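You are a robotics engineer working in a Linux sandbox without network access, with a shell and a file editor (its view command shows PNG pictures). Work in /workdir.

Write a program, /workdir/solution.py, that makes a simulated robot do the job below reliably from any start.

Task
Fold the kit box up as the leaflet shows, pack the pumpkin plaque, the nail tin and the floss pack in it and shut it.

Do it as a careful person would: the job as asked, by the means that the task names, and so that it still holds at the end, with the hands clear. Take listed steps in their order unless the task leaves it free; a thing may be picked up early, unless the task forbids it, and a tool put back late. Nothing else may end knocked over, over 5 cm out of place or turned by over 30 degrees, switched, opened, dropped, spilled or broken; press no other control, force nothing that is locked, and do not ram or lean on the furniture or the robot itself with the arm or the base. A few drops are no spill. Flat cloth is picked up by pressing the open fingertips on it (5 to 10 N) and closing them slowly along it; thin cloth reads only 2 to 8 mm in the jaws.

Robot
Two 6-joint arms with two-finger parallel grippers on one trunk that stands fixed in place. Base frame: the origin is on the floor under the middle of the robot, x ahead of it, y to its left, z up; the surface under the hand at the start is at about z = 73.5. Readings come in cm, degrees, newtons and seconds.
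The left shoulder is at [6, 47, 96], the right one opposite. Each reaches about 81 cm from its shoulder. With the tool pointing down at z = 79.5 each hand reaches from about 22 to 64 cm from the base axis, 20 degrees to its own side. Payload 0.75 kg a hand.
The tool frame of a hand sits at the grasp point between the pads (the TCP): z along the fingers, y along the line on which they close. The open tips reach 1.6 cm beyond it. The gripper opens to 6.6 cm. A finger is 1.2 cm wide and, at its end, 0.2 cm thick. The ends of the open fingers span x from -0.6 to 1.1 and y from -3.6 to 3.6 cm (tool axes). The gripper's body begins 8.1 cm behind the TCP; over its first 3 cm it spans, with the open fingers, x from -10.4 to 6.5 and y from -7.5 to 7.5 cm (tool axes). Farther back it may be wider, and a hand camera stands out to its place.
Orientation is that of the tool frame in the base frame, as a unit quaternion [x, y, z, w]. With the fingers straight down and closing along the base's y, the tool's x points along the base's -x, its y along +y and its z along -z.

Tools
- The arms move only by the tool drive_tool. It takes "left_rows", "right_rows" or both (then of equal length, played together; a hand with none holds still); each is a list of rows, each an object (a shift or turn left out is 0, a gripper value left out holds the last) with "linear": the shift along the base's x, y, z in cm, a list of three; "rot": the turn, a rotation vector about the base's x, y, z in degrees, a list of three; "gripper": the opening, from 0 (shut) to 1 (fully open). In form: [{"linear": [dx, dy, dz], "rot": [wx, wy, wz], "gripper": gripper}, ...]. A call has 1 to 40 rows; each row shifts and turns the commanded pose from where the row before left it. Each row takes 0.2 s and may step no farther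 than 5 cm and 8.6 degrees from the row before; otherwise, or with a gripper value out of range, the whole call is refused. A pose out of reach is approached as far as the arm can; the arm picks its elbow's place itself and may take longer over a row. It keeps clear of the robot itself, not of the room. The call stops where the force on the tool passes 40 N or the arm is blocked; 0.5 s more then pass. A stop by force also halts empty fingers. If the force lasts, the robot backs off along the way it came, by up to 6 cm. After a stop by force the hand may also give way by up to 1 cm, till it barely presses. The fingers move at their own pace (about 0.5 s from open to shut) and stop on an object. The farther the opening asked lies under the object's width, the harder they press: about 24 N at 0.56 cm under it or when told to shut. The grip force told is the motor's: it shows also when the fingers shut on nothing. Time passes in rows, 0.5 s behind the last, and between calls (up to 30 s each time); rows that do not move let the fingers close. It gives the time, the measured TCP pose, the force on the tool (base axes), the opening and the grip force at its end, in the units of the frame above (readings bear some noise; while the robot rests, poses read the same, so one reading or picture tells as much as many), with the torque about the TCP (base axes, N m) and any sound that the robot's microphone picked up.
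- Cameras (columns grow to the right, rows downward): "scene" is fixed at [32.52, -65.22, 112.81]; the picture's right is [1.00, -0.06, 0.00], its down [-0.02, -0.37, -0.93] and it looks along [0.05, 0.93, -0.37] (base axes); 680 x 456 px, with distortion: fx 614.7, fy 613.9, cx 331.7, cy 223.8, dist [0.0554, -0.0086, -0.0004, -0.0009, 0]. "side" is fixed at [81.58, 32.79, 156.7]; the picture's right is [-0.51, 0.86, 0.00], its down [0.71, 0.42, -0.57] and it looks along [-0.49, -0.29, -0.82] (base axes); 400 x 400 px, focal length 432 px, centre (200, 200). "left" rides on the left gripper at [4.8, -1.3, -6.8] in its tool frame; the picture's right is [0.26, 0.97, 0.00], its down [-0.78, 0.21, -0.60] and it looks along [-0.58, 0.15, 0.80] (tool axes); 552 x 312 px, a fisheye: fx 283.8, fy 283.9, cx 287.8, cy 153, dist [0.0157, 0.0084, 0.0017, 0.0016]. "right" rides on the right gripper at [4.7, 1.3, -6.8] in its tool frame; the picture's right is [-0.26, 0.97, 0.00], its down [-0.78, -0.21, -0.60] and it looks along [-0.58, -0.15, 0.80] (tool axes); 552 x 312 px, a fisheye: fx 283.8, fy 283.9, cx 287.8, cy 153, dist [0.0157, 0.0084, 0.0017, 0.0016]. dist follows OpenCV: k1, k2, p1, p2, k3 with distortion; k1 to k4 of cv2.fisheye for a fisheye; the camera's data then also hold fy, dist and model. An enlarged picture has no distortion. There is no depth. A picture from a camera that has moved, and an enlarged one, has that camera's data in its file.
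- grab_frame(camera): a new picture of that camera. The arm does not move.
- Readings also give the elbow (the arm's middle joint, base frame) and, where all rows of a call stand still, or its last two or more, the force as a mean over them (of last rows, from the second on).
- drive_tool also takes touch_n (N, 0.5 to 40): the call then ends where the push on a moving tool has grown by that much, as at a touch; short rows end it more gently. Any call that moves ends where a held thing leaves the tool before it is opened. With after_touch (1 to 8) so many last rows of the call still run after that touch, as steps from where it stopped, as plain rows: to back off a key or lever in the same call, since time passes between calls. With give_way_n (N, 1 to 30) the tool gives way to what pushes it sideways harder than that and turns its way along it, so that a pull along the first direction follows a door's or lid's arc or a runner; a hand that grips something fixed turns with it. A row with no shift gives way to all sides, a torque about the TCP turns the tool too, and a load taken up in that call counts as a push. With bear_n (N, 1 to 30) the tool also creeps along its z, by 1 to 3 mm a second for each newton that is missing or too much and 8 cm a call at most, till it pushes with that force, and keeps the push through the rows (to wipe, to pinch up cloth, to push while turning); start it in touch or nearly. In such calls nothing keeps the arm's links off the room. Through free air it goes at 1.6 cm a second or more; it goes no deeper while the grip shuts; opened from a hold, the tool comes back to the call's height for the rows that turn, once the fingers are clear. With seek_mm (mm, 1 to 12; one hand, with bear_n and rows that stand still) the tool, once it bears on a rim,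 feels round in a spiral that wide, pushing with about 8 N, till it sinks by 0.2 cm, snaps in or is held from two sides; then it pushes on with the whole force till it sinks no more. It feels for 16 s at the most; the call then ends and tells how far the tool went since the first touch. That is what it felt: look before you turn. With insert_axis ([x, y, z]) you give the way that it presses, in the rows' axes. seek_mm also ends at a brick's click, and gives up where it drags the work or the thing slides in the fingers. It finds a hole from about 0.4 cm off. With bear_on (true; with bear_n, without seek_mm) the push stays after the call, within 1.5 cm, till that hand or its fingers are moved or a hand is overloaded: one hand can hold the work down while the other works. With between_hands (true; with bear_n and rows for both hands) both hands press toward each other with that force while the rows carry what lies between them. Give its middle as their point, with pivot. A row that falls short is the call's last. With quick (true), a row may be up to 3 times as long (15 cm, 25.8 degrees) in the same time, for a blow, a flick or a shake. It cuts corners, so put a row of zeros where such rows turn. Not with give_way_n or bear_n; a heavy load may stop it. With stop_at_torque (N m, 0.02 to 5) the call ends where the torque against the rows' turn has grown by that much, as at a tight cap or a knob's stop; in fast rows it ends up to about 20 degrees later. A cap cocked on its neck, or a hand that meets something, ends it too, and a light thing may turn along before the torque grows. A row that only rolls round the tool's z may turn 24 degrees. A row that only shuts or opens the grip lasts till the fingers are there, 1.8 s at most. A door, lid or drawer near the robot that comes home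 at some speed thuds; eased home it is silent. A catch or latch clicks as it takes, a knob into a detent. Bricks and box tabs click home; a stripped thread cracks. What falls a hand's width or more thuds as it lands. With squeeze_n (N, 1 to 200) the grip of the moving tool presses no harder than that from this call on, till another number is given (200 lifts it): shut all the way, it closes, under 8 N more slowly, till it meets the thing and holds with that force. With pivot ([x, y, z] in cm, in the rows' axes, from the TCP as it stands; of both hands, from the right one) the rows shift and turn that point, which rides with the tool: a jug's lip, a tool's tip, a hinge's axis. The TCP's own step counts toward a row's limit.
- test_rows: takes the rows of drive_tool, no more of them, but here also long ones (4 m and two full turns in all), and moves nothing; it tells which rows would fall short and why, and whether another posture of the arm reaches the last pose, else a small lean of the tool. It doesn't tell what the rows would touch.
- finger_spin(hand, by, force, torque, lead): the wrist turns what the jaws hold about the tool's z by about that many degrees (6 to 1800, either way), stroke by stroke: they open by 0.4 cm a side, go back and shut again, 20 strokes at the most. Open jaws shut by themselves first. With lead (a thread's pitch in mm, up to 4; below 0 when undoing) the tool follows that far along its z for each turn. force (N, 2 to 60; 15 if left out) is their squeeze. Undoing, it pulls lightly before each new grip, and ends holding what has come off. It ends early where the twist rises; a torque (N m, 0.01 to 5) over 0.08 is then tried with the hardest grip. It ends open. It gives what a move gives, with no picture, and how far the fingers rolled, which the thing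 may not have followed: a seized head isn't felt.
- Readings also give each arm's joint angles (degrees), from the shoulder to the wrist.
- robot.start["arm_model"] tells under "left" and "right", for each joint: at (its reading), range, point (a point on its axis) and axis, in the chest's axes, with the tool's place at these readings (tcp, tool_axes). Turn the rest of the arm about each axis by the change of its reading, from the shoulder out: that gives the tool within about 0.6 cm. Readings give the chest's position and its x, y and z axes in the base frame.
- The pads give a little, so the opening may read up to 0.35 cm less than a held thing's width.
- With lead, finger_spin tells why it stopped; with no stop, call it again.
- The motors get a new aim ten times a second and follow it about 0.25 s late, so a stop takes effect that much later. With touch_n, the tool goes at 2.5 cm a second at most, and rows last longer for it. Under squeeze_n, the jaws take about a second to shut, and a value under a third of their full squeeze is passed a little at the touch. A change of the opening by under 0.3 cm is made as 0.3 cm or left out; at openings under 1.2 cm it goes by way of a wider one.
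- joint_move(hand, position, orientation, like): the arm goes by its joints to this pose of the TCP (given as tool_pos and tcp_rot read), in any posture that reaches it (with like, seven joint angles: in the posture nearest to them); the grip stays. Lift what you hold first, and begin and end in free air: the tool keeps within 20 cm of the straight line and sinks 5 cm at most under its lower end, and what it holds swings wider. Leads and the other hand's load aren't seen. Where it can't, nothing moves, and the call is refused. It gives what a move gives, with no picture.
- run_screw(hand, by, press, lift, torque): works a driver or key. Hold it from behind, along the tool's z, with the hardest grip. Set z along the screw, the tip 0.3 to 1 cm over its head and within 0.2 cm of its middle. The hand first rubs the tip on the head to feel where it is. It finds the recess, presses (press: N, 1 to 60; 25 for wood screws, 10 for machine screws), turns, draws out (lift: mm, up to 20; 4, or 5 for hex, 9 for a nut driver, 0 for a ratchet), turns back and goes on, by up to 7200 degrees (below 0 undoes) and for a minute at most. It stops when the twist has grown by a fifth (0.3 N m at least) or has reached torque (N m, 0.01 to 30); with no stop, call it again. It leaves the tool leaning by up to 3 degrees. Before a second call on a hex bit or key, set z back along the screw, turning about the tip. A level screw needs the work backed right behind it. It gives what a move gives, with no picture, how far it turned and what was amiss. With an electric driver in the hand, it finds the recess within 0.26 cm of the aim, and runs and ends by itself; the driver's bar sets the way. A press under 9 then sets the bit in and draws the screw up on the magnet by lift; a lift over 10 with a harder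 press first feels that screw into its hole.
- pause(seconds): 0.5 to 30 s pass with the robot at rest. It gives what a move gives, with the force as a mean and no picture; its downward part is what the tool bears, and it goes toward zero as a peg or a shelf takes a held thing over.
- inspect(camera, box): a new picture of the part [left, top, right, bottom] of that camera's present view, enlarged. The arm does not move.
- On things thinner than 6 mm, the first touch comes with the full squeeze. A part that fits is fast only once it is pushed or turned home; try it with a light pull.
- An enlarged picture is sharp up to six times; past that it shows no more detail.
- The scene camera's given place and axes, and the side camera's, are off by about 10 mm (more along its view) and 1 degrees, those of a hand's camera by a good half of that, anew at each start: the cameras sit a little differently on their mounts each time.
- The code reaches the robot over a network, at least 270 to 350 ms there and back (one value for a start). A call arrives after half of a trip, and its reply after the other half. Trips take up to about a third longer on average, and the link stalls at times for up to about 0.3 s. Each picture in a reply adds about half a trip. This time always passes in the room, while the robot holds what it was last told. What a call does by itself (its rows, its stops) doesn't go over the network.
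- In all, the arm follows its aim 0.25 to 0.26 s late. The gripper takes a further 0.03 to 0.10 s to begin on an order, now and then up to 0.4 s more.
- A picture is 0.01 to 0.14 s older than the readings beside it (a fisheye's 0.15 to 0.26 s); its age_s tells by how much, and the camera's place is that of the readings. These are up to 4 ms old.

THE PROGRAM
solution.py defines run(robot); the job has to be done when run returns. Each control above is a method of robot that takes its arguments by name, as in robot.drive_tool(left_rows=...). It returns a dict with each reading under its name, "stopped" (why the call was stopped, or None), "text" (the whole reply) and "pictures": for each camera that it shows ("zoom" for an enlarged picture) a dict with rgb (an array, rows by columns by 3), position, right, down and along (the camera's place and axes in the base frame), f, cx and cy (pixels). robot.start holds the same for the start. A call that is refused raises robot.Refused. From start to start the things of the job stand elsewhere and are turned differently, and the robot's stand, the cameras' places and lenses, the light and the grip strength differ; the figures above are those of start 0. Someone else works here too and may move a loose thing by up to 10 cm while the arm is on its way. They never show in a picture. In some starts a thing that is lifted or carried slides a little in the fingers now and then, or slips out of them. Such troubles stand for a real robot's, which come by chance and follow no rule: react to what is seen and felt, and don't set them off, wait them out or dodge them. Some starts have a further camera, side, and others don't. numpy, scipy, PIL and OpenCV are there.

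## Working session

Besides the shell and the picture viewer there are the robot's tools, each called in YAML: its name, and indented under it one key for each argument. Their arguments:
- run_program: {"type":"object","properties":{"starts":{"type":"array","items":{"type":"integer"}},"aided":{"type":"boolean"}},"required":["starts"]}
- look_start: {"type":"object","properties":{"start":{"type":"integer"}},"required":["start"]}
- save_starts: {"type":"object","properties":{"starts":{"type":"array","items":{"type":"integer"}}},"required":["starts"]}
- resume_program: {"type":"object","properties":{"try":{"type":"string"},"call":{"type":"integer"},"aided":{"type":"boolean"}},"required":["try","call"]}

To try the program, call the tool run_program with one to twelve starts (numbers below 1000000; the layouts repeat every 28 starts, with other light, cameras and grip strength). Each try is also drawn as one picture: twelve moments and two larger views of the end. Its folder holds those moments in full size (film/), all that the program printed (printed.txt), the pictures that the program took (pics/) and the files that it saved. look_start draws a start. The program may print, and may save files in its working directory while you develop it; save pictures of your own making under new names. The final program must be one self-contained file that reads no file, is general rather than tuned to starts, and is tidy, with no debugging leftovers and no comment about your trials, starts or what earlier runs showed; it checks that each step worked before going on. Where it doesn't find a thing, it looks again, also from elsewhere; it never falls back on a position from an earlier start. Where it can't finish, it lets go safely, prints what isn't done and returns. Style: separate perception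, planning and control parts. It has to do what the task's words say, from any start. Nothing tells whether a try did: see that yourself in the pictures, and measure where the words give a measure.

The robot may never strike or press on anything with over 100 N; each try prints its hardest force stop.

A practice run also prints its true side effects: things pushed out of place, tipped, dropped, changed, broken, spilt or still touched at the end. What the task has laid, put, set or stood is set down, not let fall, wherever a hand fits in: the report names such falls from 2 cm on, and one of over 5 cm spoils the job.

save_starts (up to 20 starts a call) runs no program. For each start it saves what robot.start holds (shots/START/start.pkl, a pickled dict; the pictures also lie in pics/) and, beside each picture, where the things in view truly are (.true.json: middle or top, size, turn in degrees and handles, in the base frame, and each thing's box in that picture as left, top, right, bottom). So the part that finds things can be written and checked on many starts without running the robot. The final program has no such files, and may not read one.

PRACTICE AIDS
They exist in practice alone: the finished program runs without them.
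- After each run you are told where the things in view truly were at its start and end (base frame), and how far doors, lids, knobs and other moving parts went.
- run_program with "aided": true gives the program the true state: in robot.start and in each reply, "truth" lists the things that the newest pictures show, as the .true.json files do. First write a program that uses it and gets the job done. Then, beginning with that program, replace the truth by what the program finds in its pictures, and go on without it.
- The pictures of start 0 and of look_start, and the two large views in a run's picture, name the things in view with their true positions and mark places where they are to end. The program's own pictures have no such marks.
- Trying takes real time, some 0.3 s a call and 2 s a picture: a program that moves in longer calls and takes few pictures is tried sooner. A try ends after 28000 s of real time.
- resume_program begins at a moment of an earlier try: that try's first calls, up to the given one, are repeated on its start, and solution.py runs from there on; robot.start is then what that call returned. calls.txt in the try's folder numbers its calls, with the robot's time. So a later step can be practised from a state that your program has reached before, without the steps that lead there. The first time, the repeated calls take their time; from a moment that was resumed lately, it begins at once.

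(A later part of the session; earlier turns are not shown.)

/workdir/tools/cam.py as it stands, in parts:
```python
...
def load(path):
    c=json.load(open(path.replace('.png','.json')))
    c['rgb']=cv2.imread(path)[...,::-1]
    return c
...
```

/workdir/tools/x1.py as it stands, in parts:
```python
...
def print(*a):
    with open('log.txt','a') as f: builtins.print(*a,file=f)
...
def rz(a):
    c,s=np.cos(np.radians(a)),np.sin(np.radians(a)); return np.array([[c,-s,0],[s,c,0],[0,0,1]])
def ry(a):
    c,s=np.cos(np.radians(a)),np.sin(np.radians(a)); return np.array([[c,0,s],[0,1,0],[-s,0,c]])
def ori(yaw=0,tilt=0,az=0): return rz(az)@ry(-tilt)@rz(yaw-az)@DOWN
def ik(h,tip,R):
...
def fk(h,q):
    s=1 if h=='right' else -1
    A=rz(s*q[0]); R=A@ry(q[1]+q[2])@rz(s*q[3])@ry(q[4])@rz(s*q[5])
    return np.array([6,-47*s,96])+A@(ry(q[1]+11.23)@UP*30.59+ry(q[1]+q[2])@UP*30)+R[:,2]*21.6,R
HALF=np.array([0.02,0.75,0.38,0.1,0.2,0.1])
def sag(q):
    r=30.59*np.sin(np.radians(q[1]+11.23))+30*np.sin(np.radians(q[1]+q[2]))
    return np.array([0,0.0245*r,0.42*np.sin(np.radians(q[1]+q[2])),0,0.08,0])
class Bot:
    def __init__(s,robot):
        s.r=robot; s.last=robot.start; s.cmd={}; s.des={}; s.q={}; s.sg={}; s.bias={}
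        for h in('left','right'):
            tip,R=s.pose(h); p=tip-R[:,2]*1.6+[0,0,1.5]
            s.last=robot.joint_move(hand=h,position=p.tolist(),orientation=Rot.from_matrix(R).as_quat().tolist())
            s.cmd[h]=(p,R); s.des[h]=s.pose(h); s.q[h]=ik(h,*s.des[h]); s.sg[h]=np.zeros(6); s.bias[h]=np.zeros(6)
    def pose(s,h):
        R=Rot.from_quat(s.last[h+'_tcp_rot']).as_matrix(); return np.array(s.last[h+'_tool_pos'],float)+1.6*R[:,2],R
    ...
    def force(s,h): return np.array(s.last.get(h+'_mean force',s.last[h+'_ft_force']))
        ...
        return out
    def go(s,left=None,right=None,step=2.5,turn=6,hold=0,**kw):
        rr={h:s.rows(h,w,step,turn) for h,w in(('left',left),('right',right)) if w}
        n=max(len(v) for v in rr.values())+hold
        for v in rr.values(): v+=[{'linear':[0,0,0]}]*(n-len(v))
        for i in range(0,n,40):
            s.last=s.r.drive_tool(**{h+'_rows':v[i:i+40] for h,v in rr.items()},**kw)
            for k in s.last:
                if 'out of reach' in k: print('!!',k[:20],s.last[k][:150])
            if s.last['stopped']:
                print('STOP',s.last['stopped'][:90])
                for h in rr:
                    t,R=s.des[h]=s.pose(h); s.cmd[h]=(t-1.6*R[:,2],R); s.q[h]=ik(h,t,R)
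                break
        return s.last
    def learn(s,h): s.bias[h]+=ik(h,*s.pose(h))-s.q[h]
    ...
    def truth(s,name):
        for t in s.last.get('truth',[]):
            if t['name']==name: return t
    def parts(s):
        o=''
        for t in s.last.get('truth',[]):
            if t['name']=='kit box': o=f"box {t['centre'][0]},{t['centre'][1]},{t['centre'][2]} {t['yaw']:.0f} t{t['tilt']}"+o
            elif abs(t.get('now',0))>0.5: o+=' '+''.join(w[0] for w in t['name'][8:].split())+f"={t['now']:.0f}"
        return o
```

```bash
cd /workdir && cat runs/015_start0/log.txt
```

```text
above in [-6.89 -0.01  1.62] phi 5.8 F [ 0.9 -0.5  1. ] T [ 0.03  0.07 -0.02] arm -8.9 w 6.59 0.0 box 43.6,11.3,73.6 -8 t0
z 0.75 in [-7.   -0.06  0.73] phi 6.1 F [ 0.8 -0.5  1.3] T [0.08 0.06 0.05] arm -5.8 w 6.59 0.3 box 43.6,11.3,73.6 -8 t0
z 0.60 in [-7.01 -0.05  0.56] phi 6.1 F [ 0.4 -0.3  1.3] T [0.05 0.06 0.01] arm -5.0 w 6.59 0.1 box 43.6,11.3,73.6 -8 t0
z 0.45 in [-7.   -0.04  0.41] phi 6.1 F [ 0.4 -0.   1.3] T [ 0.04  0.07 -0.01] arm -5.6 w 6.59 0.1 box 43.6,11.3,73.6 -8 t0
z 0.30 in [-6.98 -0.05  0.33] phi 6.1 F [-0.1  0.2  3.2] T [ 0.09  0.02 -0.05] arm -0.6 w 6.57 0.1 box 43.6,11.3,73.6 -8 t0
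z 0.15 in [-6.96 -0.06  0.33] phi 6.0 F [-1.7  1.3  6.2] T [ 0.12 -0.08  0.05] arm 1.8 w 6.55 0.0 box 43.6,11.3,73.6 -8 t0
z -0.00 in [-6.96 -0.06  0.32] phi 6.0 F [-2.3  2.1  8.9] T [ 0.08 -0.14  0.04] arm 2.0 w 6.53 0.1 box 43.6,11.3,73.6 -8 t0
z -0.15 in [-6.95 -0.07  0.32] phi 6.0 F [-3.4  2.7 11.2] T [ 0.13 -0.17  0.07] arm 2.0 w 6.51 0.1 box 43.7,11.3,73.6 -8 t0
z -0.30 in [-6.95 -0.07  0.31] phi 5.8 F [-5.   4.7 16.2] T [ 0.06 -0.37  0.05] arm 2.8 w 6.49 0.1 box 43.7,11.3,73.6 -8 t0
z -0.45 in [-6.94 -0.08  0.3 ] phi 5.8 F [-6.2  5.6 18.8] T [ 0.13 -0.47  0.06] arm 3.0 w 6.47 0.0 box 43.7,11.3,73.6 -8 t0
5 in [-6.68 -0.22  0.29] phi 4.5 F [ 0.1 -0.5  7. ] T [ 0.09 -0.19  0.04] arm 2.7 w 6.53 0.1 box 43.9,11.1,73.6 -7 t0
4 in [-6.64 -0.22  0.28] phi 3.8 F [-0.1  0.   7.6] T [ 0.08 -0.19  0.11] arm 2.5 w 6.53 0.0 box 43.9,11.1,73.6 -7 t0
3 in [-6.61 -0.21  0.28] phi 2.5 F [ 0.2 -0.5  6.9] T [ 0.06 -0.12  0.07] arm 1.7 w 6.55 0.0 box 43.9,11.1,73.6 -7 t0
2 in [-6.6  -0.18  0.26] phi 1.7 F [-0.2 -0.3  7.7] T [ 0.07 -0.16  0.09] arm 2.1 w 6.53 0.0 box 44.0,11.0,73.6 -7 t0
1 in [-6.58 -0.16  0.23] phi 0.3 F [ 0.6 -0.5  6.4] T [-0.06 -0.32  0.06] arm 4.9 w 6.57 0.1 box 44.0,11.0,73.6 -7 t0
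0 in [-6.58 -0.13  0.23] phi -0.5 F [ 1.5 -0.9  5.4] T [ 0.08 -0.15  0.05] arm 2.4 w 6.57 0.0 box 44.0,11.0,73.6 -7 t0
-1 in [-6.55 -0.14  0.26] phi -1.2 F [ 1.9 -0.6  6.4] T [ 0.06  0.33 -0.04] arm -5.7 w 6.59 0.0 box 44.0,11.0,73.7 -7 t0
-2 in [-6.53 -0.17  0.43] phi -2.6 F [0.3 0.4 9.9] T [ 0.14  0.5  -0.06] arm -5.1 w 6.59 0.0 box 44.0,11.0,73.7 -7 t0
-3 in [-6.52 -0.17  0.5 ] phi -3.3 F [-1.   1.6 11.7] T [ 0.19  0.55 -0.14] arm -4.6 w 6.59 0.1 box 44.0,11.0,73.7 -7 t0
-4 in [-6.54 -0.16  0.58] phi -4.3 F [-2.1  2.  13.4] T [ 0.13  0.64 -0.13] arm -4.6 w 6.59 0.0 box 44.0,11.0,73.7 -7 t0
-5 in [-6.53 -0.14  0.7 ] phi -5.5 F [-3.3  4.  16.2] T [ 0.22  0.81 -0.16] arm -4.7 w 6.59 0.1 box 44.0,11.0,73.7 -7 t0
-6 in [-6.54 -0.16  0.81] phi -6.4 F [-3.6  4.5 17. ] T [ 0.22  0.79 -0.18] arm -4.3 w 6.59 0.1 box 44.0,11.0,73.7 -7 t0
-7 in [-6.55 -0.17  0.9 ] phi -7.4 F [-4.6  5.2 18.9] T [ 0.17  0.87 -0.2 ] arm -4.2 w 6.59 0.1 box 44.0,11.0,73.7 -7 t0
-8 in [-6.56 -0.18  1.  ] phi -8.2 F [-6.8  7.7 22.8] T [ 0.3   1.02 -0.29] arm -4.0 w 6.59 0.1 box 44.0,11.0,73.7 -7 t0
-9 in [-6.57 -0.21  1.11] phi -9.2 F [-7.6  8.7 24.4] T [ 0.33  1.14 -0.3 ] arm -4.2 w 6.59 0.0 box 44.0,11.0,73.7 -7 t0
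-8 in [-6.55 -0.22  1.01] phi -8.5 F [-11.   12.6  32.2] T [ 0.25  1.16 -0.4 ] arm -3.0 w 6.59 0.0 box 44.0,11.0,73.7 -7 t0
-7 in [-6.55 -0.19  0.95] phi -7.8 F [-9.3 11.2 29.4] T [ 0.17  1.02 -0.36] arm -3.0 w 6.59 0.1 box 44.0,11.0,73.7 -7 t0
-6 in [-6.54 -0.16  0.8 ] phi -6.4 F [-7.9  9.9 27.2] T [ 0.25  1.02 -0.24] arm -3.3 w 6.59 0.0 box 44.0,11.0,73.7 -7 t0
-5 in [-6.53 -0.18  0.69] phi -5.5 F [-7.1  9.2 25.6] T [ 0.12  0.83 -0.24] arm -2.8 w 6.59 0.0 box 44.0,11.0,73.7 -7 t0
-4 in [-6.51 -0.18  0.63] phi -4.6 F [-5.9  7.7 22.8] T [ 0.08  0.7  -0.26] arm -2.7 w 6.59 0.1 box 44.0,11.0,73.7 -7 t0
-3 in [-6.5  -0.2   0.51] phi -3.4 F [-4.7  6.4 20.4] T [ 0.04  0.62 -0.21] arm -2.7 w 6.59 0.1 box 44.0,11.0,73.7 -7 t0
-2 in [-6.52 -0.21  0.41] phi -2.6 F [-3.6  5.3 16.9] T [ 0.06  0.52 -0.19] arm -2.8 w 6.59 0.1 box 44.0,11.0,73.7 -7 t0
-1 in [-6.53 -0.22  0.3 ] phi -1.4 F [-2.4  4.2 14.2] T [ 0.09  0.48 -0.11] arm -3.1 w 6.59 0.1 box 44.0,11.0,73.7 -7 t0
0 in [-6.53 -0.23  0.25] phi -0.7 F [-3.7  4.3 12. ] T [-0.06 -0.45  0.06] arm 4.3 w 6.57 0.0 box 44.0,11.0,73.6 -7 t0
1 in [-6.53 -0.22  0.24] phi 0.1 F [-3.4  4.  12.4] T [-0.02 -0.49  0.03] arm 4.4 w 6.57 0.0 box 44.0,11.0,73.6 -7 t0
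2 in [-6.52 -0.28  0.27] phi 1.3 F [-3.6  4.3 13.1] T [-0.09 -0.53  0.04] arm 4.5 w 6.57 0.0 box 44.0,11.0,73.6 -7 t0
3 in [-6.53 -0.31  0.27] phi 2.2 F [-4.7  4.9 13.6] T [-0.03 -0.53  0.06] arm 4.4 w 6.53 0.0 box 44.0,11.0,73.6 -7 t0
4 in [-6.56 -0.37  0.27] phi 3.5 F [-4.   3.7 12.1] T [-0.04 -0.45  0.06] arm 4.3 w 6.55 0.0 box 44.0,11.0,73.6 -7 t0
5 in [-6.56 -0.39  0.28] phi 4.2 F [-3.9  3.8 12.4] T [-0.02 -0.49  0.06] arm 4.4 w 6.55 0.1 box 44.0,11.0,73.6 -7 t0
```

```bash
cd /workdir
cat > tools/e.py <<'EOF'
def run(robot):
    b=Bot(robot); D=[]
    def rec(h,tag):
        D.append((h,tag,b.cmd[h],{k:v for k,v in b.last.items() if k not in('pictures','truth','text')}))
    for h,P,R in(('left',[24,24,73.5],ori(-30)),('left',[25,3,73.5],ori(-100,15,-60)),('right',[52,-20.5,73.5],ori(30))):
        P=np.array(P,float)
        b.go(**{h:[(P+[0,0,18],R,0),(P+[0,0,1],R)]},hold=2); b.learn(h); rec(h,'free')
        z=0.6
        while True:
            z-=0.15; b.go(**{h:[(P+[0,0,z],R)]},hold=2); rec(h,'down')
            if b.force(h)[2]>20 or z<-2.5: break
        P0=P+[0,0,z]
        for d in([1,0,0],[-1,0,0],[0,1,0],[0,-1,0]):
            for s in(0.4,0.8,0.4,0):
                b.go(**{h:[(P0+np.array(d)*s,R)]},hold=2); rec(h,'lat')
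        b.go(**{h:[(P+[0,0,20],R)]},hold=2); rec(h,'free')
    pickle.dump(D,open('d.pkl','wb'))
EOF
cat tools/x1.py tools/e.py > solution.py; python - <<'EOF'
import json,glob
for s in range(28):
    T={}
    for f in glob.glob(f'/workdir/shots/{s}/pics/*.true.json'):
        d=json.load(open(f))
        d=d if isinstance(d,list) else d.get('things',d)
        for t in d: T[t['name']]=t
    g=lambda n:(('%5.1f %5.1f %4.0f'%(*T[n]['centre'][:2],T[n]['yaw'])) if n in T else ' '*16)
    print('%2d'%s,'box',g('kit box'),'| pum',g('pumpkin plaque'),'| tin',g('nail tin'),'| flo',g('floss pack'),'| pin',g('pin holder'),'|',[ (k,v['centre'][:2],v['yaw']) for k,v in T.items() if 'leaf' in k][:2])
EOF
```

```text
 0 box  43.6  11.3   -8 | pum  51.8 -13.0   15 | tin  25.9 -10.8  -17 | flo  38.0 -11.8 -117 | pin  34.8 -21.0  -90 | []
 1 box  30.7  17.7   11 | pum  50.3   3.4   -3 | tin  23.9 -12.2 -166 | flo  35.8 -10.9   28 | pin  34.8 -21.0  -90 | []
 2 box  27.4  20.8  -24 | pum  52.1  -2.0   14 | tin  28.7  -1.3   21 | flo  42.6   1.7 -144 | pin                  | [('leaflet', [62.6, 27.8], -88.0)]
 3 box  31.3  12.6    9 | pum  43.8  -8.7  -58 | tin  30.7 -12.1  -27 | flo  55.9  -3.7 -104 | pin                  | [('leaflet', [61.4, 26.0], -89.0)]
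 4 box  28.3   3.7   16 | pum  55.2 -21.3  132 | tin  33.0 -22.8    9 | flo  42.0 -19.2 -109 | pin  34.8 -31.0  -90 | []
 5 box  30.7  20.7    9 | pum  48.0  -3.7  -13 | tin  47.2   3.8 -174 | flo  37.7  -5.2   27 | pin                  | []
 6 box  34.5  17.0   38 | pum  57.9   3.8   91 | tin  43.9 -14.5    2 | flo  48.7  -4.0   42 | pin                  | []
 7 box  31.6  16.3   26 | pum  50.2  -5.7  164 | tin  30.3  -8.4  -36 | flo  40.2  -9.8   86 | pin  34.8 -21.0  -90 | []
 8 box  29.2   9.3   44 | pum  58.3  11.1  109 | tin  44.2 -13.7 -138 | flo  51.7  -7.8   74 | pin                  | []
 9 box  32.7  17.2    0 | pum  51.6  -5.5  -79 | tin  31.3  -7.8  -10 | flo  41.0  -7.3   -4 | pin  39.8 -16.0  -90 | []
10 box  32.1  24.4    9 | pum  46.7  -0.9   80 | tin  21.8  -2.1    7 | flo  31.1  -0.2 -157 | pin  34.8 -11.0  -90 | []
11 box  26.6  12.5  -19 | pum  49.6  -9.9  -47 | tin  28.3 -13.3   -1 | flo  38.7 -10.6   24 | pin  34.8 -21.0  -90 | []
12 box  38.3   6.6  -11 | pum  44.6 -20.3  149 | tin  22.8 -22.2  -21 | flo  27.7 -15.5   -7 | pin  34.8 -31.0  -90 | []
13 box  32.6  22.6   54 | pum  59.3  14.0   17 | tin  31.5  -1.8  175 | flo  48.1   2.2   32 | pin                  | [('leaflet', [45.9, 47.5], -29.0)]
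14 box  28.5   9.0   -8 | pum  46.6 -11.5  -92 | tin  21.2 -15.1  -31 | flo  37.4 -16.4   -5 | pin                  | []
15 box  33.2  15.0   72 | pum  59.0   6.9    4 | tin  40.1 -11.1   42 | flo  52.3  -4.9  -84 | pin                  | [('leaflet', [58.0, 38.2], -35.0)]
16 box  35.7  11.0    5 | pum  47.9 -13.1  -20 | tin  25.0 -16.9  -88 | flo  33.8 -16.2  161 | pin                  | []
17 box  33.7  17.0  -23 | pum  46.5 -11.0   54 | tin  23.3  -8.4   24 | flo  49.6   4.4 -170 | pin  34.8 -21.0  -90 | []
18 box  39.5  17.7   -3 | pum  60.4  -5.0 -115 | tin  23.8  -5.1  -13 | flo  40.2 -11.1   79 | pin                  | []
19 box  39.7   6.6   36 | pum  42.1 -19.5  133 | tin  32.7 -18.6  -26 | flo  57.7 -16.7   20 | pin                  | []
20 box  27.0  14.1   19 | pum  50.3  -4.3   -6 | tin  25.0 -11.6   24 | flo  35.5 -11.0   74 | pin                  | []
21 box  35.6   8.0  -15 | pum  47.5 -21.7  -90 | tin  25.5 -20.1 -145 | flo  46.2 -13.5  152 | pin                  | []
22 box  29.0  18.1  -24 | pum  41.7 -10.9  148 | tin  25.9  -7.3  -38 | flo  49.8  -1.9  126 | pin                  | []
23 box  33.3  17.1  -16 | pum  51.5  -3.5   -2 | tin  24.5  -6.5  -69 | flo  42.6  -4.5   96 | pin  34.8 -16.0  -90 | []
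24 box  29.8  25.3  -17 | pum  49.3   1.9   44 | tin  27.5  -3.2   -4 | flo  38.8  -0.3   10 | pin                  | []
25 box  31.5  17.2   37 | pum  53.1  -8.2  -55 | tin  24.7  -4.1   -6 | flo  38.7  -7.4  163 | pin                  | [('leaflet', [62.3, 22.0], -81.0)]
26 box  35.7  16.8   -7 | pum  45.2 -12.2    6 | tin  20.5  -5.3  -18 | flo  34.7 -11.0   12 | pin                  | []
27 box  37.8  16.0   28 | pum  49.9  -6.4  -69 | tin  29.3  -9.7  -35 | flo  38.8 -12.7  163 | pin  34.8 -21.0  -90 | []
```

```bash
cd /workdir && sed -i "s/\[52,-20.5,73.5\],ori(30)/[45,-12,73.5],ori(60,10,45)/; s/\[25,3,73.5\]/[26,3,73.5]/" tools/e.py && cat tools/x1.py tools/e.py > solution.py
```

```text
(no output)
```

run_program:
  starts: [0]

```text
start 0: the program ran to its end; ended at 149 s after 95 calls; force stops 0; side effects: none; picture: runs/016_start0/film.png
truly, at the start (base frame, cm): kit box middle [43.6, 11.3, 73.6], turned -8.0 degrees; pumpkin plaque middle [51.8, -13.0, 74.3], turned 15.0 degrees; kit box inside top [43.7, 11.5, 73.8], turned -8.0 degrees; nail tin middle [25.9, -10.8, 74.3], turned -17.0 degrees; floss pack middle [38.0, -11.8, 74.3], turned -117.0 degrees; string pin middle [38.8, -18.6, 75.9], turned -90.0 degrees; string pin middle [34.8, -18.6, 75.9], turned -90.0 degrees; string pin middle [42.8, -18.6, 75.9], turned -90.0 degrees; string pin middle [38.8, -23.4, 75.9], turned -90.0 degrees; string pin middle [30.8, -18.6, 75.9], turned -90.0 degrees; string pin middle [34.8, -23.4, 75.9], turned -90.0 degrees; string pin middle [42.8, -23.4, 75.9], turned -90.0 degrees; string pin middle [30.8, -23.4, 75.9], turned -90.0 degrees; string pin middle [26.8, -18.6, 75.9], turned -90.0 degrees; pin holder middle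 [34.8, -21.0, 74.5], turned -90.0 degrees; string pin middle [26.8, -23.4, 75.9], turned -90.0 degrees
truly, at the end (base frame, cm): kit box middle [43.6, 11.3, 73.6], turned -8.0 degrees; pumpkin plaque middle [51.8, -13.0, 74.3], turned 15.0 degrees; kit box inside top [43.7, 11.5, 73.8], turned -8.0 degrees; nail tin middle [25.9, -10.8, 74.3], turned -17.0 degrees; floss pack middle [38.0, -11.8, 74.3], turned -117.0 degrees; string pin middle [42.8, -18.6, 75.9], turned -90.0 degrees; string pin middle [38.8, -18.6, 75.9], turned -90.0 degrees; string pin middle [34.8, -18.6, 75.9], turned -90.0 degrees; string pin middle [42.8, -23.4, 75.9], turned -90.0 degrees; string pin middle [38.8, -23.4, 75.9], turned -90.0 degrees; kit box inner wall middle [41.5, -4.8, 73.6], turned to -0.0 degrees (shut 90.0, open 0.0); kit box wall top middle [41.9, -1.9, 73.6], turned to -0.0 degrees (shut 90.0, open 0.0); string pin middle [34.8, -23.4, 75.9], turned -90.0 degrees; string pin middle [30.8, -18.6, 75.9], turned -90.0 degrees; pin holder middle [34.8, -21.0, 74.5], turned -90.0 degrees; kit box front wall middle [42.3, 1.1, 73.6], turned to -0.0 degrees (shut 90.0, open 0.0)
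truly, parts that move: kit box left back ear turns from 90 (shut) to 0 (open) degrees: 0 at the start, 0 to 0 on the way, 0 at the end; kit box left side turns from 90 (shut) to 0 (open) degrees: -0 at the start, -0 to -0 on the way, -0 at the end; kit box left lid wing turns from 90 (shut) to 0 (open) degrees: 0 at the start, 0 to 0 on the way, 0 at the end; kit box back wall turns from 90 (shut) to 0 (open) degrees: -0 at the start, -0 to -0 on the way, -0 at the end; kit box left front ear turns from 90 (shut) to 0 (open) degrees: -0 at the start, -0 to -0 on the way, -0 at the end; kit box lid turns from 90 (shut) to 0 (open) degrees: 0 at the start, 0 to 0 on the way, 0 at the end; kit box front wall turns from 90 (shut) to 0 (open) degrees: -0 at the start, -0 to -0 on the way, -0 at the end; kit box wall top turns from 90 (shut) to 0 (open) degrees: -0 at the start, -0 to -0 on the way, -0 at the end
```

```bash
cd /workdir && cat > tools/an2.py <<'EOF'
import sys; sys.path.insert(0,'tools')
from x1 import *
import builtins; print=builtins.print
D=pickle.load(open('runs/016_start0/d.pkl','rb'))
def jac(h,q):
    p,R=fk(h,q); J=np.zeros((6,6))
    for i in range(6):
        d=q.copy(); d[i]+=1e-3; p2,R2=fk(h,d)
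        J[:3,i]=((p2-1.6*R2[:,2])-(p-1.6*R[:,2]))/100/np.radians(1e-3); J[3:,i]=Rot.from_matrix(R2@R.T).as_rotvec()/np.radians(1e-3)
    return J
X=[];Y=[]
for h,tag,(pc,Rc),r in D:
    qc=ik(h,pc+1.6*Rc[:,2],Rc); R=Rot.from_quat(r[h+'_tcp_rot']).as_matrix(); tip=np.array(r[h+'_tool_pos'])+1.6*R[:,2]
    q=ik(h,tip,R); F=np.array(r.get(h+'_mean force',r[h+'_ft_force'])); T=np.array(r[h+'_ft_torque'])
    tau=jac(h,q).T@np.r_[F,T]
    X.append(q-qc-sag(q)); Y.append(tau)
    print(h[0],tag,tip,X[-1],F.round(1),tau)
X=np.array(X);Y=np.array(Y)
for i in range(6):
    A=np.c_[np.radians(X[:,i]),np.ones(len(X))]; k=np.linalg.lstsq(A,Y[:,i],rcond=None)[0]; print(i,k,np.std(A@k-Y[:,i]))
EOF
python tools/an2.py
```

```text
l free [23.94 24.14 74.39] [-0.14 -0.65 -0.13  0.05 -0.05 -0.06] [ 0.8 -0.3  1.1] [-0.11 -0.39 -0.41 -0.04 -0.06  0.  ]
l down [23.78 24.31 73.86] [-0.23 -0.6   0.2   0.2   0.28 -0.19] [-0.4  1.1  1.3] [-0.09 -0.04  0.46 -0.07  0.35 -0.03]
l down [23.79 24.32 73.68] [-0.26 -0.54  0.24  0.2   0.22 -0.33] [-0.7  0.9  1.9] [ 0.01 -0.22  0.38 -0.02  0.32 -0.02]
l down [23.75 24.36 73.57] [-0.17 -0.64  0.34 -0.    0.33 -0.06] [-0.9  2.6  3.3] [-0.26 -0.3   0.89 -0.1   0.63 -0.01]
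l down [23.76 24.36 73.57] [-0.19 -0.94  0.39 -0.    0.63 -0.08] [-3.6  6.5 15.8] [-0.37 -2.97  1.45 -0.08  1.56  0.03]
l down [23.76 24.36 73.56] [-0.19 -1.21  0.47 -0.    0.9  -0.08] [-4.5  7.8 20.8] [-0.37 -4.01  1.63 -0.13  1.96  0.01]
l lat [23.76 24.35 73.56] [ 0.41 -1.25  1.08  0.2   0.93  0.31] [-10.8  10.8  26. ] [ 0.49 -4.23  3.89  0.22  3.25  0.03]
l lat [23.76 24.33 73.56] [ 0.98 -1.44  1.51  0.34  0.79  0.5 ] [-14.   11.8  28.4] [ 1.05 -4.41  4.82  0.41  3.77  0.05]
l lat [23.98 24.14 73.57] [0.33 0.26 0.22 0.04 0.75 0.05] [-3.7  3.   5.7] [ 0.31 -0.51  1.62  0.13  1.13  0.01]
l lat [24.03 24.09 73.57] [-0.26  0.47 -0.27 -0.05  0.77  0.06] [-0.4  1.7  3.5] [-0.19 -0.47  0.51 -0.06  0.55 -0.01]
l lat [23.78 23.89 73.6 ] [-0.18  0.47 -0.39 -0.27  0.4   0.19] [ 2.6 -1.9 -1.4] [-0.24 -0.12 -1.14 -0.1  -0.5  -0.03]
l lat [23.78 23.89 73.6 ] [-0.82  0.69 -0.91 -0.27  0.69 -0.44] [ 2.  -2.  -0.8] [-0.07 -0.26 -1.12 -0.06 -0.47 -0.04]
l lat [23.77 23.87 73.58] [-0.32 -0.85  0.04  0.36  0.5  -1.05] [-4.   4.  12.8] [ 0.17 -2.54  0.98  0.12  1.17  0.04]
l lat [23.78 23.86 73.57] [ 0.34 -0.93  0.28  0.26  0.67 -0.3 ] [-8.8  5.4 18.3] [ 1.04 -3.14  2.31  0.43  2.15  0.04]
l lat [24.29 24.06 73.58] [-0.12  0.66 -0.74  0.    0.32 -0.16] [-2.3 -2.   2.4] [ 0.85 -0.61 -0.24  0.29  0.1   0.04]
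l lat [24.32 24.25 73.61] [ 0.01  0.68 -0.94  0.28  0.27 -0.29] [ 0.9 -3.8 -0.5] [ 0.46 -0.5  -1.5   0.18 -0.62  0.02]
l lat [24.32 24.27 73.59] [-0.54 -0.87  0.04  0.26  0.27 -1.01] [-4.2  3.2 11.5] [ 0.37 -2.26  0.92  0.12  1.05 -0.01]
l lat [24.3  24.26 73.58] [-0.94 -0.98  0.34  0.09  0.57 -1.36] [-4.8  7.3 18. ] [-0.17 -3.32  1.83 -0.11  1.9  -0.06]
l lat [24.28 24.25 73.58] [-1.39 -1.12  0.69  0.13  0.78 -1.24] [-5.1 11.  17.7] [-0.83 -2.68  3.23 -0.29  2.44 -0.01]
l lat [24.3  24.25 73.56] [-1.81 -1.14  0.85 -0.08  1.28 -1.51] [-8.  16.3 28.9] [-1.15 -4.63  4.66 -0.41  3.82 -0.02]
l lat [24.36 23.85 73.56] [-0.91  0.63 -0.57 -0.11  1.07 -0.99] [-0.7  4.   5.7] [-0.5  -0.69  1.15 -0.25  0.97 -0.07]
l lat [24.39 23.8  73.56] [-0.46  0.81 -0.98  0.05  0.82 -0.69] [ 0.4 -0.4  0.7] [ 0.02 -0.13 -0.16 -0.05  0.08 -0.04]
l free [24.27 23.95 93.79] [-0.47  0.9  -0.03  0.07 -0.01 -0.82] [-0.2 -0.2 -2.2] [ 0.09  0.54  0.49  0.07 -0.11  0.  ]
l free [26.44  2.99 75.94] [-0.5  -2.35 -0.57 -0.05  1.99 -0.35] [0.5 1.3 3.4] [-0.4  -1.29 -0.34 -0.04  0.18 -0.04]
l down [26.44  2.99 75.94] [-0.85 -4.8  -0.77 -0.27  4.76 -0.54] [ 0.  -1.   4.2] [ 0.24 -2.02 -1.31  0.15 -0.23  0.01]
l down [26.44  2.99 75.92] [-0.85 -4.98 -0.68 -0.25  4.93 -0.56] [-0.2  1.1  4.7] [-0.03 -1.81 -0.57  0.11  0.18 -0.02]
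l down [26.44  2.99 75.89] [-0.84 -5.15 -0.59 -0.28  5.08 -0.37] [0.1 1.9 6.4] [-0.37 -2.4  -0.65  0.17  0.34  0.05]
l down [26.44  2.99 75.89] [-0.84 -5.35 -0.48 -0.26  5.28 -0.4 ] [-0.3  2.1  6.5] [-0.22 -2.43 -0.59  0.14  0.34  0.  ]
l down [26.44  2.99 75.89] [-0.84 -5.56 -0.36 -0.23  5.47 -0.42] [-0.1  2.3  6.3] [-0.31 -2.33 -0.52  0.12  0.37 -0.  ]
l down [26.44  2.99 75.89] [-0.84 -5.77 -0.24 -0.21  5.66 -0.45] [-0.1  2.1  6.3] [-0.26 -2.38 -0.59  0.13  0.34 -0.  ]
l down [26.44  2.99 75.89] [-0.84 -5.98 -0.12 -0.19  5.85 -0.47] [-0.2  1.9  6.4] [-0.22 -2.41 -0.65  0.16  0.32  0.02]
l down [26.44  2.99 75.89] [-0.84 -6.19 -0.1  -0.16  6.04 -0.5 ] [-0.1  2.2  6.3] [-0.34 -2.32 -0.53  0.18  0.39  0.05]
l down [26.44  2.99 75.89] [-0.84 -6.4  -0.08 -0.14  6.23 -0.53] [-0.5  2.3  6.3] [-0.17 -2.29 -0.44  0.18  0.4   0.02]
l down [26.44  2.99 75.89] [-0.84 -6.61 -0.06 -0.11  6.42 -0.56] [-0.1  1.9  6.2] [-0.26 -2.33 -0.61  0.09  0.34 -0.02]
l down [26.44  3.   75.88] [-0.86 -6.79 -0.14 -0.    6.77 -0.67] [-0.4  2.3  6.4] [-0.18 -2.33 -0.45  0.14  0.43 -0.01]
l down [26.44  3.   75.88] [-0.86 -7.   -0.11  0.02  6.96 -0.7 ] [-0.2  2.1  6.2] [-0.25 -2.27 -0.5   0.13  0.38 -0.  ]
l down [26.44  3.   75.88] [-0.86 -7.22 -0.08  0.05  7.15 -0.73] [-0.3  2.   6.5] [-0.2  -2.41 -0.59  0.17  0.37  0.03]
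l down [26.43  2.99 75.89] [-0.89 -7.48  0.07  0.22  7.11 -0.9 ] [0.  2.  6.4] [-0.28 -2.39 -0.62  0.09  0.34 -0.04]
l down [26.43  2.99 75.89] [-0.89 -7.69  0.1   0.25  7.29 -0.93] [-0.2  2.2  6.7] [-0.3  -2.49 -0.61  0.14  0.39  0.03]
l down [26.43  2.99 75.89] [-0.89 -7.91  0.13  0.27  7.47 -0.96] [-0.   2.   6.1] [-0.27 -2.27 -0.57  0.13  0.35 -0.01]
l down [26.43  2.99 75.89] [-0.89 -8.12  0.16  0.3   7.66 -0.99] [-0.3  1.9  6.6] [-0.17 -2.54 -0.72  0.17  0.3   0.02]
l down [26.43  2.99 75.89] [-0.89 -8.34  0.2   0.33  7.84 -1.02] [-0.2  2.4  6.4] [-0.3  -2.36 -0.48  0.12  0.41 -0.  ]
l down [26.43  2.99 75.89] [-0.89 -8.56  0.23  0.35  8.02 -1.05] [-0.4  1.8  6.3] [-0.13 -2.36 -0.61  0.16  0.35  0.01]
l down [26.43  2.99 75.89] [-0.89 -8.77  0.27  0.38  8.2  -1.08] [-0.   2.1  6.3] [-0.35 -2.32 -0.54  0.14  0.38  0.03]
l down [26.43  2.99 75.89] [-0.89 -8.99  0.3   0.41  8.38 -1.11] [-0.2  2.   6.3] [-0.24 -2.35 -0.57  0.15  0.37  0.02]
l lat [26.36  3.02 75.78] [-0.44 -9.02  0.61  0.52  7.98 -0.63] [-1.   1.6  6.7] [ 0.08 -2.62 -0.79  0.3   0.25  0.11]
l lat [26.33  2.92 75.75] [-0.05 -9.03  0.73  0.94  8.03 -1.12] [-4.   3.7  7.5] [ 1.03 -2.42  0.28  0.44  0.83  0.05]
l lat [26.38  2.93 75.85] [-0.59 -7.53 -0.3   1.31  8.46 -1.82] [ 0.2 -2.7  2.6] [ 0.48 -1.47 -1.45  0.25 -0.36  0.05]
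l lat [26.41  3.06 75.85] [-0.99 -7.53 -0.31  0.8   8.32 -0.93] [ 1.7 -4.1  1.9] [-0.03 -1.42 -1.98  0.22 -0.66  0.16]
l lat [26.36  3.2  75.88] [-1.37 -7.55 -0.42  0.61  8.5  -1.03] [ 2.8 -3.8  1. ] [-0.52 -1.09 -1.89  0.08 -0.69  0.12]
l lat [26.18  3.27 75.92] [-1.67 -7.64 -0.35  0.76  8.39 -1.48] [ 3.9 -4.2  1.3] [-0.88 -1.3  -2.22  0.02 -0.77  0.09]
l lat [26.2   3.17 75.91] [-1.08 -9.28  0.88  0.02  7.36 -0.59] [ 4.2 -2.3  5.7] [-1.25 -2.93 -2.55  0.02 -0.53  0.03]
l lat [26.15  3.28 75.9 ] [-0.74 -9.5   1.26  0.42  7.59 -0.21] [0.6 0.4 1.3] [-0.39 -0.47 -0.16  0.06  0.09  0.08]
l lat [26.06  3.54 76.05] [-0.6  -8.16  0.37  0.56  8.16 -1.18] [ 1.5 -3.9 -1.7] [ 0.13  0.02 -1.26  0.   -0.72 -0.01]
l lat [26.01  3.91 76.07] [-0.48 -8.2   0.21  0.36  8.51 -0.81] [ 2.2 -4.3 -1.6] [-0.08  0.05 -1.36 -0.04 -0.68 -0.03]
l lat [26.05  3.82 76.03] [-0.75 -9.94  1.68  0.56  7.64 -1.49] [-0.3  3.   2.2] [-0.41 -0.44  0.66 -0.06  0.5  -0.04]
l lat [26.12  3.44 75.94] [-0.82 -9.77  1.77  0.54  7.28 -1.29] [-1.1  3.6  1.5] [-0.21 -0.1   1.05 -0.03  0.56 -0.02]
l lat [26.14  3.07 75.93] [-0.86 -9.73  1.83  0.56  7.17 -1.33] [-1.2  3.9  1.6] [-0.18 -0.08  1.16 -0.04  0.63 -0.04]
l lat [26.12  2.64 75.9 ] [-0.88 -9.61  1.73  0.86  7.21 -1.69] [-1.   3.7  2. ] [-0.26 -0.35  0.91  0.02  0.55 -0.01]
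l lat [26.12  2.68 75.94] [-0.55 -7.75  0.    0.27  8.31 -0.72] [ 1.6 -3.2 -1.5] [-0.08  0.08 -1.02  0.01 -0.58  0.02]
l lat [26.06  3.08 76.07] [-0.43 -7.95 -0.1   0.03  8.75 -0.48] [ 2.5 -4.  -1. ] [-0.33 -0.22 -1.46 -0.   -0.68  0.04]
l free [26.14  2.53 98.48] [-0.29 -2.02 -7.87 -0.35 10.81 -0.31] [ 0.  -0.4 -2. ] [ 0.09  0.91  0.54  0.02 -0.06 -0.02]
r free [ 45.05 -11.93  74.56] [ 0.1  -0.78 -0.42 -0.31  0.08  0.6 ] [1.  0.8 1. ] [-0.06 -0.63 -0.61 -0.01 -0.15  0.  ]
r down [ 44.82 -11.94  73.92] [ 0.18 -0.79 -0.25  0.03  0.25  0.06] [-0.6 -0.2  1.3] [ 0.14 -0.48 -0.07  0.03  0.13 -0.01]
r down [ 44.76 -12.01  73.7 ] [ 0.15 -0.72 -0.21  0.1   0.42  0.05] [-1.1 -0.8  1.4] [ 0.09 -0.3   0.29  0.04  0.38  0.02]
r down [ 44.71 -12.04  73.5 ] [ 0.19 -0.63 -0.24 -0.02  0.67  0.16] [-1.9 -1.8  1.4] [ 0.   -0.13  0.68  0.01  0.54 -0.01]
r down [ 44.85 -11.96  73.53] [ 0.15 -0.9   0.03  0.02  0.16 -0.07] [-1.1 -0.5  1.5] [ 0.22 -0.42  0.15  0.04  0.28 -0.02]
r down [ 44.83 -11.99  73.36] [ 0.11 -0.82 -0.04  0.08  0.45 -0.04] [-1.5 -1.5  1.3] [-0.11 -0.15  0.54  0.    0.44  0.03]
r down [ 44.81 -12.    73.23] [ 0.12 -0.87  0.12  0.08  0.43 -0.04] [-2.5 -2.2  3.4] [ 0.01 -0.98  0.47 -0.02  0.64 -0.  ]
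r down [ 44.81 -12.    73.23] [ 0.12 -1.06  0.23  0.08  0.6  -0.03] [-4.3 -4.   5. ] [-0.04 -1.31  0.97  0.01  1.06 -0.  ]
r down [ 44.84 -11.98  73.22] [ 0.11 -1.18  0.24  0.08  0.82 -0.03] [-6.5 -6.3  8.5] [-0.17 -2.32  1.4  -0.05  1.69  0.  ]
r down [ 44.86 -11.94  73.24] [ 0.13 -1.32  0.21  0.07  1.08 -0.  ] [-8.5 -7.7 10.8] [-0.04 -3.03  1.67 -0.02  2.05  0.03]
r down [ 44.91 -11.91  73.24] [ 0.09 -1.5   0.22  0.21  1.11 -0.15] [-8.1 -7.5 12.6] [-0.03 -3.96  1.14 -0.04  2.03 -0.02]
r down [ 44.92 -11.9   73.24] [ 0.09 -1.66  0.19  0.21  1.29 -0.14] [-10.2  -9.5  16.6] [-0.16 -5.35  1.25 -0.04  2.54  0.01]
r down [ 44.92 -11.9   73.24] [ 0.14 -1.84  0.19  0.02  1.49  0.04] [-11.4 -10.1  19.2] [ 0.07 -6.38  1.09  0.03  2.73 -0.  ]
r down [ 44.93 -11.91  73.24] [ 0.12 -2.03  0.21  0.03  1.66  0.02] [-13.6 -12.   22.9] [ 0.06 -7.61  1.29  0.01  3.27  0.02]
r lat [ 45.03 -11.84  73.24] [ 0.42 -2.34  0.9  -0.05  0.77  0.1 ] [-16.8 -14.5  24.4] [ 0.25 -7.75  2.25  0.01  3.87 -0.01]
r lat [ 45.27 -11.65  73.22] [ 0.64 -2.26  0.79  0.1   0.9   0.14] [-17.3 -14.2  24.6] [ 0.52 -7.84  2.21  0.12  3.92  0.04]
r lat [ 45.45 -11.53  73.23] [ 0.24 -0.44 -0.52  0.38  0.58 -0.35] [-1.9 -1.   8.8] [ 0.27 -3.99 -1.41  0.1   0.28 -0.  ]
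r lat [ 45.45 -11.53  73.23] [-0.07 -0.28 -0.77  0.58  0.08 -0.8 ] [2.3 2.4 6.2] [ 0.17 -3.81 -2.8   0.06 -0.72 -0.01]
r lat [ 45.37 -11.6   73.23] [-0.38 -0.23 -0.81  0.66 -0.41 -0.82] [5.9 5.4 3.1] [ 0.04 -3.32 -3.91  0.05 -1.67 -0.01]
r lat [ 45.1  -11.77  73.24] [-0.56 -0.26 -0.8   0.48 -0.36 -0.57] [6.6 4.9 3. ] [-0.37 -3.26 -3.93 -0.03 -1.67  0.  ]
r lat [ 45.13 -11.77  73.26] [-0.18 -1.9   0.13  0.07 -0.18  0.18] [-3.3 -4.  11.7] [-0.44 -5.06 -1.23 -0.1   0.51  0.03]
r lat [ 45.16 -11.8   73.24] [ 0.02 -2.03  0.38  0.14  0.27  0.09] [-8.7 -8.5 17.9] [-0.33 -6.64 -0.02 -0.03  1.87  0.06]
r lat [ 45.18 -11.81  73.24] [-0.39 -2.19  0.65  0.36  0.63 -0.51] [-12.4 -12.4  21.7] [-0.57 -7.48  1.01 -0.11  2.86  0.06]
r lat [ 45.23 -11.75  73.24] [-0.69 -2.33  0.87  0.38  0.91 -0.65] [-14.6 -14.8  23.7] [-0.71 -7.68  1.88 -0.2   3.64  0.02]
r lat [ 45.46 -11.44  73.25] [-0.23 -0.36 -0.71  0.18  0.6  -0.22] [0.8 0.4 1.8] [-0.07 -1.04 -0.72 -0.04 -0.14 -0.03]
r lat [ 45.44 -11.44  73.23] [ 0.11 -0.13 -1.11  0.16  0.4  -0.15] [4.  3.4 4.9] [-0.09 -3.61 -3.27  0.01 -1.14  0.01]
r lat [ 45.33 -11.52  73.24] [ 0.44 -0.13 -1.1   0.21  0.02 -0.17] [5.5 6.2 3.3] [ 0.53 -3.45 -4.04  0.13 -1.69 -0.04]
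r lat [ 45.15 -11.71  73.23] [ 0.71 -0.14 -1.06  0.33 -0.02 -0.09] [4.9 6.6 3.1] [ 0.8  -3.26 -3.89  0.26 -1.64  0.03]
r lat [ 45.19 -11.73  73.25] [ 0.34 -1.78 -0.12  0.35  0.04 -0.35] [-3.3 -1.7 12.2] [ 0.51 -5.51 -1.82  0.15  0.36 -0.01]
r lat [ 45.24 -11.74  73.22] [-0.03 -1.98  0.35  0.34  0.02 -0.54] [-9.  -8.9 18.7] [-0.29 -7.04 -0.12 -0.08  1.89 -0.01]
r free [ 44.9  -12.03  93.38] [ 0.08  0.92  0.17 -0.04  0.12  0.02] [ 0.5  0.2 -1.9] [-0.07  0.89  0.4  -0.02 -0.15 -0.03]
0 [29.71  0.13] 0.29051178493289476
1 [-3.93 -2.55] 2.090591895172497
2 [32.91 -0.07] 1.5350998766627615
3 [6.19 0.03] 0.13511637800013052
4 [-5.9   0.97] 1.2140781553604236
5 [0.09 0.01] 0.03704244908880584
```

```bash
cd /workdir
python - <<'EOF'
s=open('/workdir/tools/x1.py').read()
a=s.index('class Bot:')
head=s[:a]
body='''
KJ=np.array([0.75,5,4,1.0,2,0.5])
def torques(h,q,point,F):
    s=1 if h=='right' else -1
    A=rz(s*q[0]); sh=np.array([6,-47*s,96]); el=sh+A@ry(q[1]+11.23)@UP*30.59; Bm=A@ry(q[1]+q[2]); wr=el+Bm@UP*30
    C=Bm@rz(s*q[3]); ax=[s*UP,A[:,1],A[:,1],s*Bm[:,2],C[:,1],s*(C@ry(q[4]))[:,2]]
    return np.array([a@np.cross((point-o)/100,F) for a,o in zip(ax,[sh,sh,el,wr,wr,wr])])
class Bot:
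    def __init__(s,robot):
        s.r=robot; s.last=robot.start; s.cmd={}; s.des={}; s.q={}; s.sg={}; s.bias={}; s.F={}; s.at={}; s.tau={}
        for h in('left','right'):
            tip,R=s.pose(h); p=tip-R[:,2]*1.6+[0,0,1.5]
            s.last=robot.joint_move(hand=h,position=p.tolist(),orientation=Rot.from_matrix(R).as_quat().tolist())
            s.cmd[h]=(p,R); s.des[h]=s.pose(h); s.q[h]=ik(h,*s.des[h]); s.sg[h]=np.zeros(6); s.bias[h]=np.zeros(6)
            s.F[h]=np.zeros(3); s.at[h]=np.zeros(3); s.tau[h]=np.zeros(6)
    def pose(s,h):
        R=Rot.from_quat(s.last[h+'_tcp_rot']).as_matrix(); return np.array(s.last[h+'_tool_pos'],float)+1.6*R[:,2],R
    def tip(s,h): return s.pose(h)[0]
    def width(s,h): return s.last[h+'_grip_width']
    def force(s,h): return np.array(s.last.get(h+'_mean force',s.last[h+'_ft_force']))
    def rows(s,h,way,step,turn):
        out=[]
        for w in way:
            t0,R0=s.des[h]; tip,R1=np.array(w[0],float),w[1]; g=w[2] if len(w)>2 else None
            F0=s.F[h]; F1=np.array(w[3],float) if len(w)>3 else np.zeros(3)
            rv=Rot.from_matrix(R1@R0.T).as_rotvec()
            n=max(1,int(np.ceil(max(np.linalg.norm(tip-t0)/step,np.degrees(np.linalg.norm(rv))/turn,np.linalg.norm(F1-F0)/8)-1e-6)))
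            for i in range(1,n+1):
                t,Rd=s.des[h]=(t0+(tip-t0)*i/n,Rot.from_rotvec(rv*i/n).as_matrix()@R0); s.F[h]=F0+(F1-F0)*i/n
                q=ik(h,t,Rd); assert q is not None,('reach',h,t)
                tau=torques(h,q,t+Rd@s.at[h],s.F[h])/KJ
                s.sg[h]=np.clip(s.sg[h]+(q-s.q[h]+0.3*(tau-s.tau[h]))/0.06,-1,1); s.q[h]=q; s.tau[h]=tau
                tn,Rn=fk(h,q-sag(q)+HALF*s.sg[h]-s.bias[h]+tau); pn=tn-1.6*Rn[:,2]; p,R=s.cmd[h]
                row={'linear':(pn-p).tolist(),'rot':np.degrees(Rot.from_matrix(Rn@R.T).as_rotvec()).tolist()}
                if g is not None: row['gripper']=float(np.clip(g,0,1))
                out.append(row); s.cmd[h]=(pn,Rn)
        return out
'''
b=s[s.index('    def go(s,'):]
open('/workdir/tools/x2.py','w').write(head+body+b)
EOF
cat > tools/e.py <<'EOF'
def run(robot):
    b=Bot(robot); h='left'
    t=b.truth('kit box'); yaw=t['yaw']; c=np.r_[t['centre'][:2],73.5]
    B=lambda x,y,z:c+rz(yaw)@np.array([x,y,z])
    def W(x,z,phi,w=6.6,g=None,N=0):   # inner tip at (x,z); hand leans to +x by phi
        R=ori(yaw-90,phi,yaw+180); b.at[h]=np.array([0,w/2,0])
        return (B(x,0,z)-R[:,1]*w/2,R,g,[0,0,-N])
    def st(tag):
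        F=b.force('left'); T=np.array(b.last['left_ft_torque']); p,R=b.pose('left')
        Fb=rz(-yaw)@F; Tb=rz(-yaw)@T
        inner=rz(-yaw)@(p+R[:,1]*b.last['left_grip_width']/2-c)
        ph=np.degrees(np.arcsin(-R[2,1]))
        print(tag,'in',inner,'phi %.1f'%ph,'F',Fb.round(1),'Ty %.2f'%Tb[1],'w',b.last['left_grip_width'],b.last['left_grip_force'],b.parts())
        return Fb,Tb,inner
    X=-6.9
    b.go(left=[W(X,12,3,g=1)],right=[([35,-30,100],ori())])
    b.go(left=[W(X,1.5,3)],hold=2); b.learn('left'); st('above')
    z=0.9
    while True:
        z-=0.15
        b.go(left=[W(X,z,3)],hold=2); F,T,i=st('z %.2f'%z)
        if F[2]>4 or z<-1: break
    z=i[2]; N=14
    b.go(left=[W(X,z,3,N=N)],hold=2); F,T,i=st('press')
    robot.grab_frame(camera='left')
    phi=3
    while phi>-9:
        phi-=0.7; b.go(left=[W(X,z,phi,N=N)],hold=2); F,T,i=st('%.1f'%phi)
        if T[1]>0: break
    phi+=1.2; b.go(left=[W(X,z,phi,N=N)],hold=2); st('level')
    b.go(left=[W(X,z,phi,6.1,0,N)],hold=6,squeeze_n=5); st('squeeze')
    robot.grab_frame(camera='left')
    p0=phi
    for d in(2,4,7,10,15,20,25,30,35,40):
        w=b.width(h); phi=p0+d
        b.go(left=[W(X,z,phi,w,N=N)],hold=2,turn=1.5); F,T,i=st(d); N+=0.5*(14-F[2])
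        if b.width(h)<4.5: break
    robot.grab_frame(camera='left');robot.grab_frame(camera='scene')
    b.go(left=[W(X,z+1,phi,w)],hold=1); st('up')
    b.go(left=[W(X,z+1,phi,w,1)],hold=3); st('open')
    b.go(left=[W(X,8,phi,w)],hold=3); st('up')
    robot.grab_frame(camera='left')
    b.last=robot.pause(seconds=10); print(b.parts())
EOF
cat tools/x2.py tools/e.py > solution.py
```

```text
(no output)
```

run_program:
  starts: [0]
  aided: true

```text
start 0: the program ran to its end; ended at 51 s after 28 calls; force stops 0; side effects: none; picture: runs/017_start0/film.png
truly, at the start (base frame, cm): kit box middle [43.6, 11.3, 73.6], turned -8.0 degrees; pumpkin plaque middle [51.8, -13.0, 74.3], turned 15.0 degrees; kit box inside top [43.7, 11.5, 73.8], turned -8.0 degrees; nail tin middle [25.9, -10.8, 74.3], turned -17.0 degrees; floss pack middle [38.0, -11.8, 74.3], turned -117.0 degrees; string pin middle [38.8, -18.6, 75.9], turned -90.0 degrees; string pin middle [34.8, -18.6, 75.9], turned -90.0 degrees; string pin middle [42.8, -18.6, 75.9], turned -90.0 degrees; string pin middle [38.8, -23.4, 75.9], turned -90.0 degrees; string pin middle [30.8, -18.6, 75.9], turned -90.0 degrees; string pin middle [34.8, -23.4, 75.9], turned -90.0 degrees; string pin middle [42.8, -23.4, 75.9], turned -90.0 degrees; string pin middle [30.8, -23.4, 75.9], turned -90.0 degrees; string pin middle [26.8, -18.6, 75.9], turned -90.0 degrees; pin holder middle [34.8, -21.0, 74.5], turned -90.0 degrees; string pin middle [26.8, -23.4, 75.9], turned -90.0 degrees
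truly, at the end (base frame, cm): kit box middle [42.5, 11.6, 73.7], turned -9.0 degrees; pumpkin plaque middle [51.8, -13.0, 74.3], turned 15.0 degrees; kit box inside top [42.5, 11.8, 73.8], turned -9.0 degrees; nail tin middle [25.9, -10.8, 74.3], turned -17.0 degrees; floss pack middle [38.0, -11.8, 74.3], turned -117.0 degrees; kit box left side middle [32.3, 13.2, 73.7], turned to 0.0 degrees (shut 90.0, open 0.0); kit box left front ear middle [30.8, 3.0, 73.7], turned to 0.0 degrees (shut 90.0, open 0.0); kit box left back ear middle [33.8, 23.3, 73.7], turned to 0.0 degrees (shut 90.0, open 0.0); kit box front wall middle [41.0, 1.4, 73.7], turned to 0.0 degrees (shut 90.0, open 0.0); kit box back wall middle [44.0, 21.9, 73.7], turned to -0.0 degrees (shut 90.0, open 0.0); kit box wall top middle [40.5, -1.5, 73.7], turned to -0.0 degrees (shut 90.0, open 0.0); kit box inner wall middle [40.1, -4.4, 73.7], turned to -0.0 degrees (shut 90.0, open 0.0); kit box right side middle [52.7, 10.1, 73.7], turned to 0.0 degrees (shut 90.0, open 0.0); kit box left lid wing middle [36.4, 33.2, 73.7], turned to 0.0 degrees (shut 90.0, open 0.0); kit box right front ear middle [51.1, 0.0, 73.7], turned to 0.0 degrees (shut 90.0, open 0.0); kit box right back ear middle [54.2, 20.2, 73.7], turned to 0.0 degrees (shut 90.0, open 0.0)
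truly, parts that move: kit box left side turns from 90 (shut) to 0 (open) degrees: -0 at the start, -0 to -0 on the way, 0 at the end; kit box left front ear turns from 90 (shut) to 0 (open) degrees: -0 at the start, -0 to -0 on the way, 0 at the end; kit box left back ear turns from 90 (shut) to 0 (open) degrees: 0 at the start, 0 to 0 on the way, 0 at the end; kit box front wall turns from 90 (shut) to 0 (open) degrees: -0 at the start, -0 to -0 on the way, 0 at the end; kit box back wall turns from 90 (shut) to 0 (open) degrees: -0 at the start, -0 to -0 on the way, -0 at the end; kit box wall top turns from 90 (shut) to 0 (open) degrees: -0 at the start, -0 to -0 on the way, -0 at the end; kit box inner wall turns from 90 (shut) to 0 (open) degrees: -0 at the start, -0 to -0 on the way, -0 at the end; kit box right side turns from 90 (shut) to 0 (open) degrees: -0 at the start, -0 to -0 on the way, 0 at the end
```

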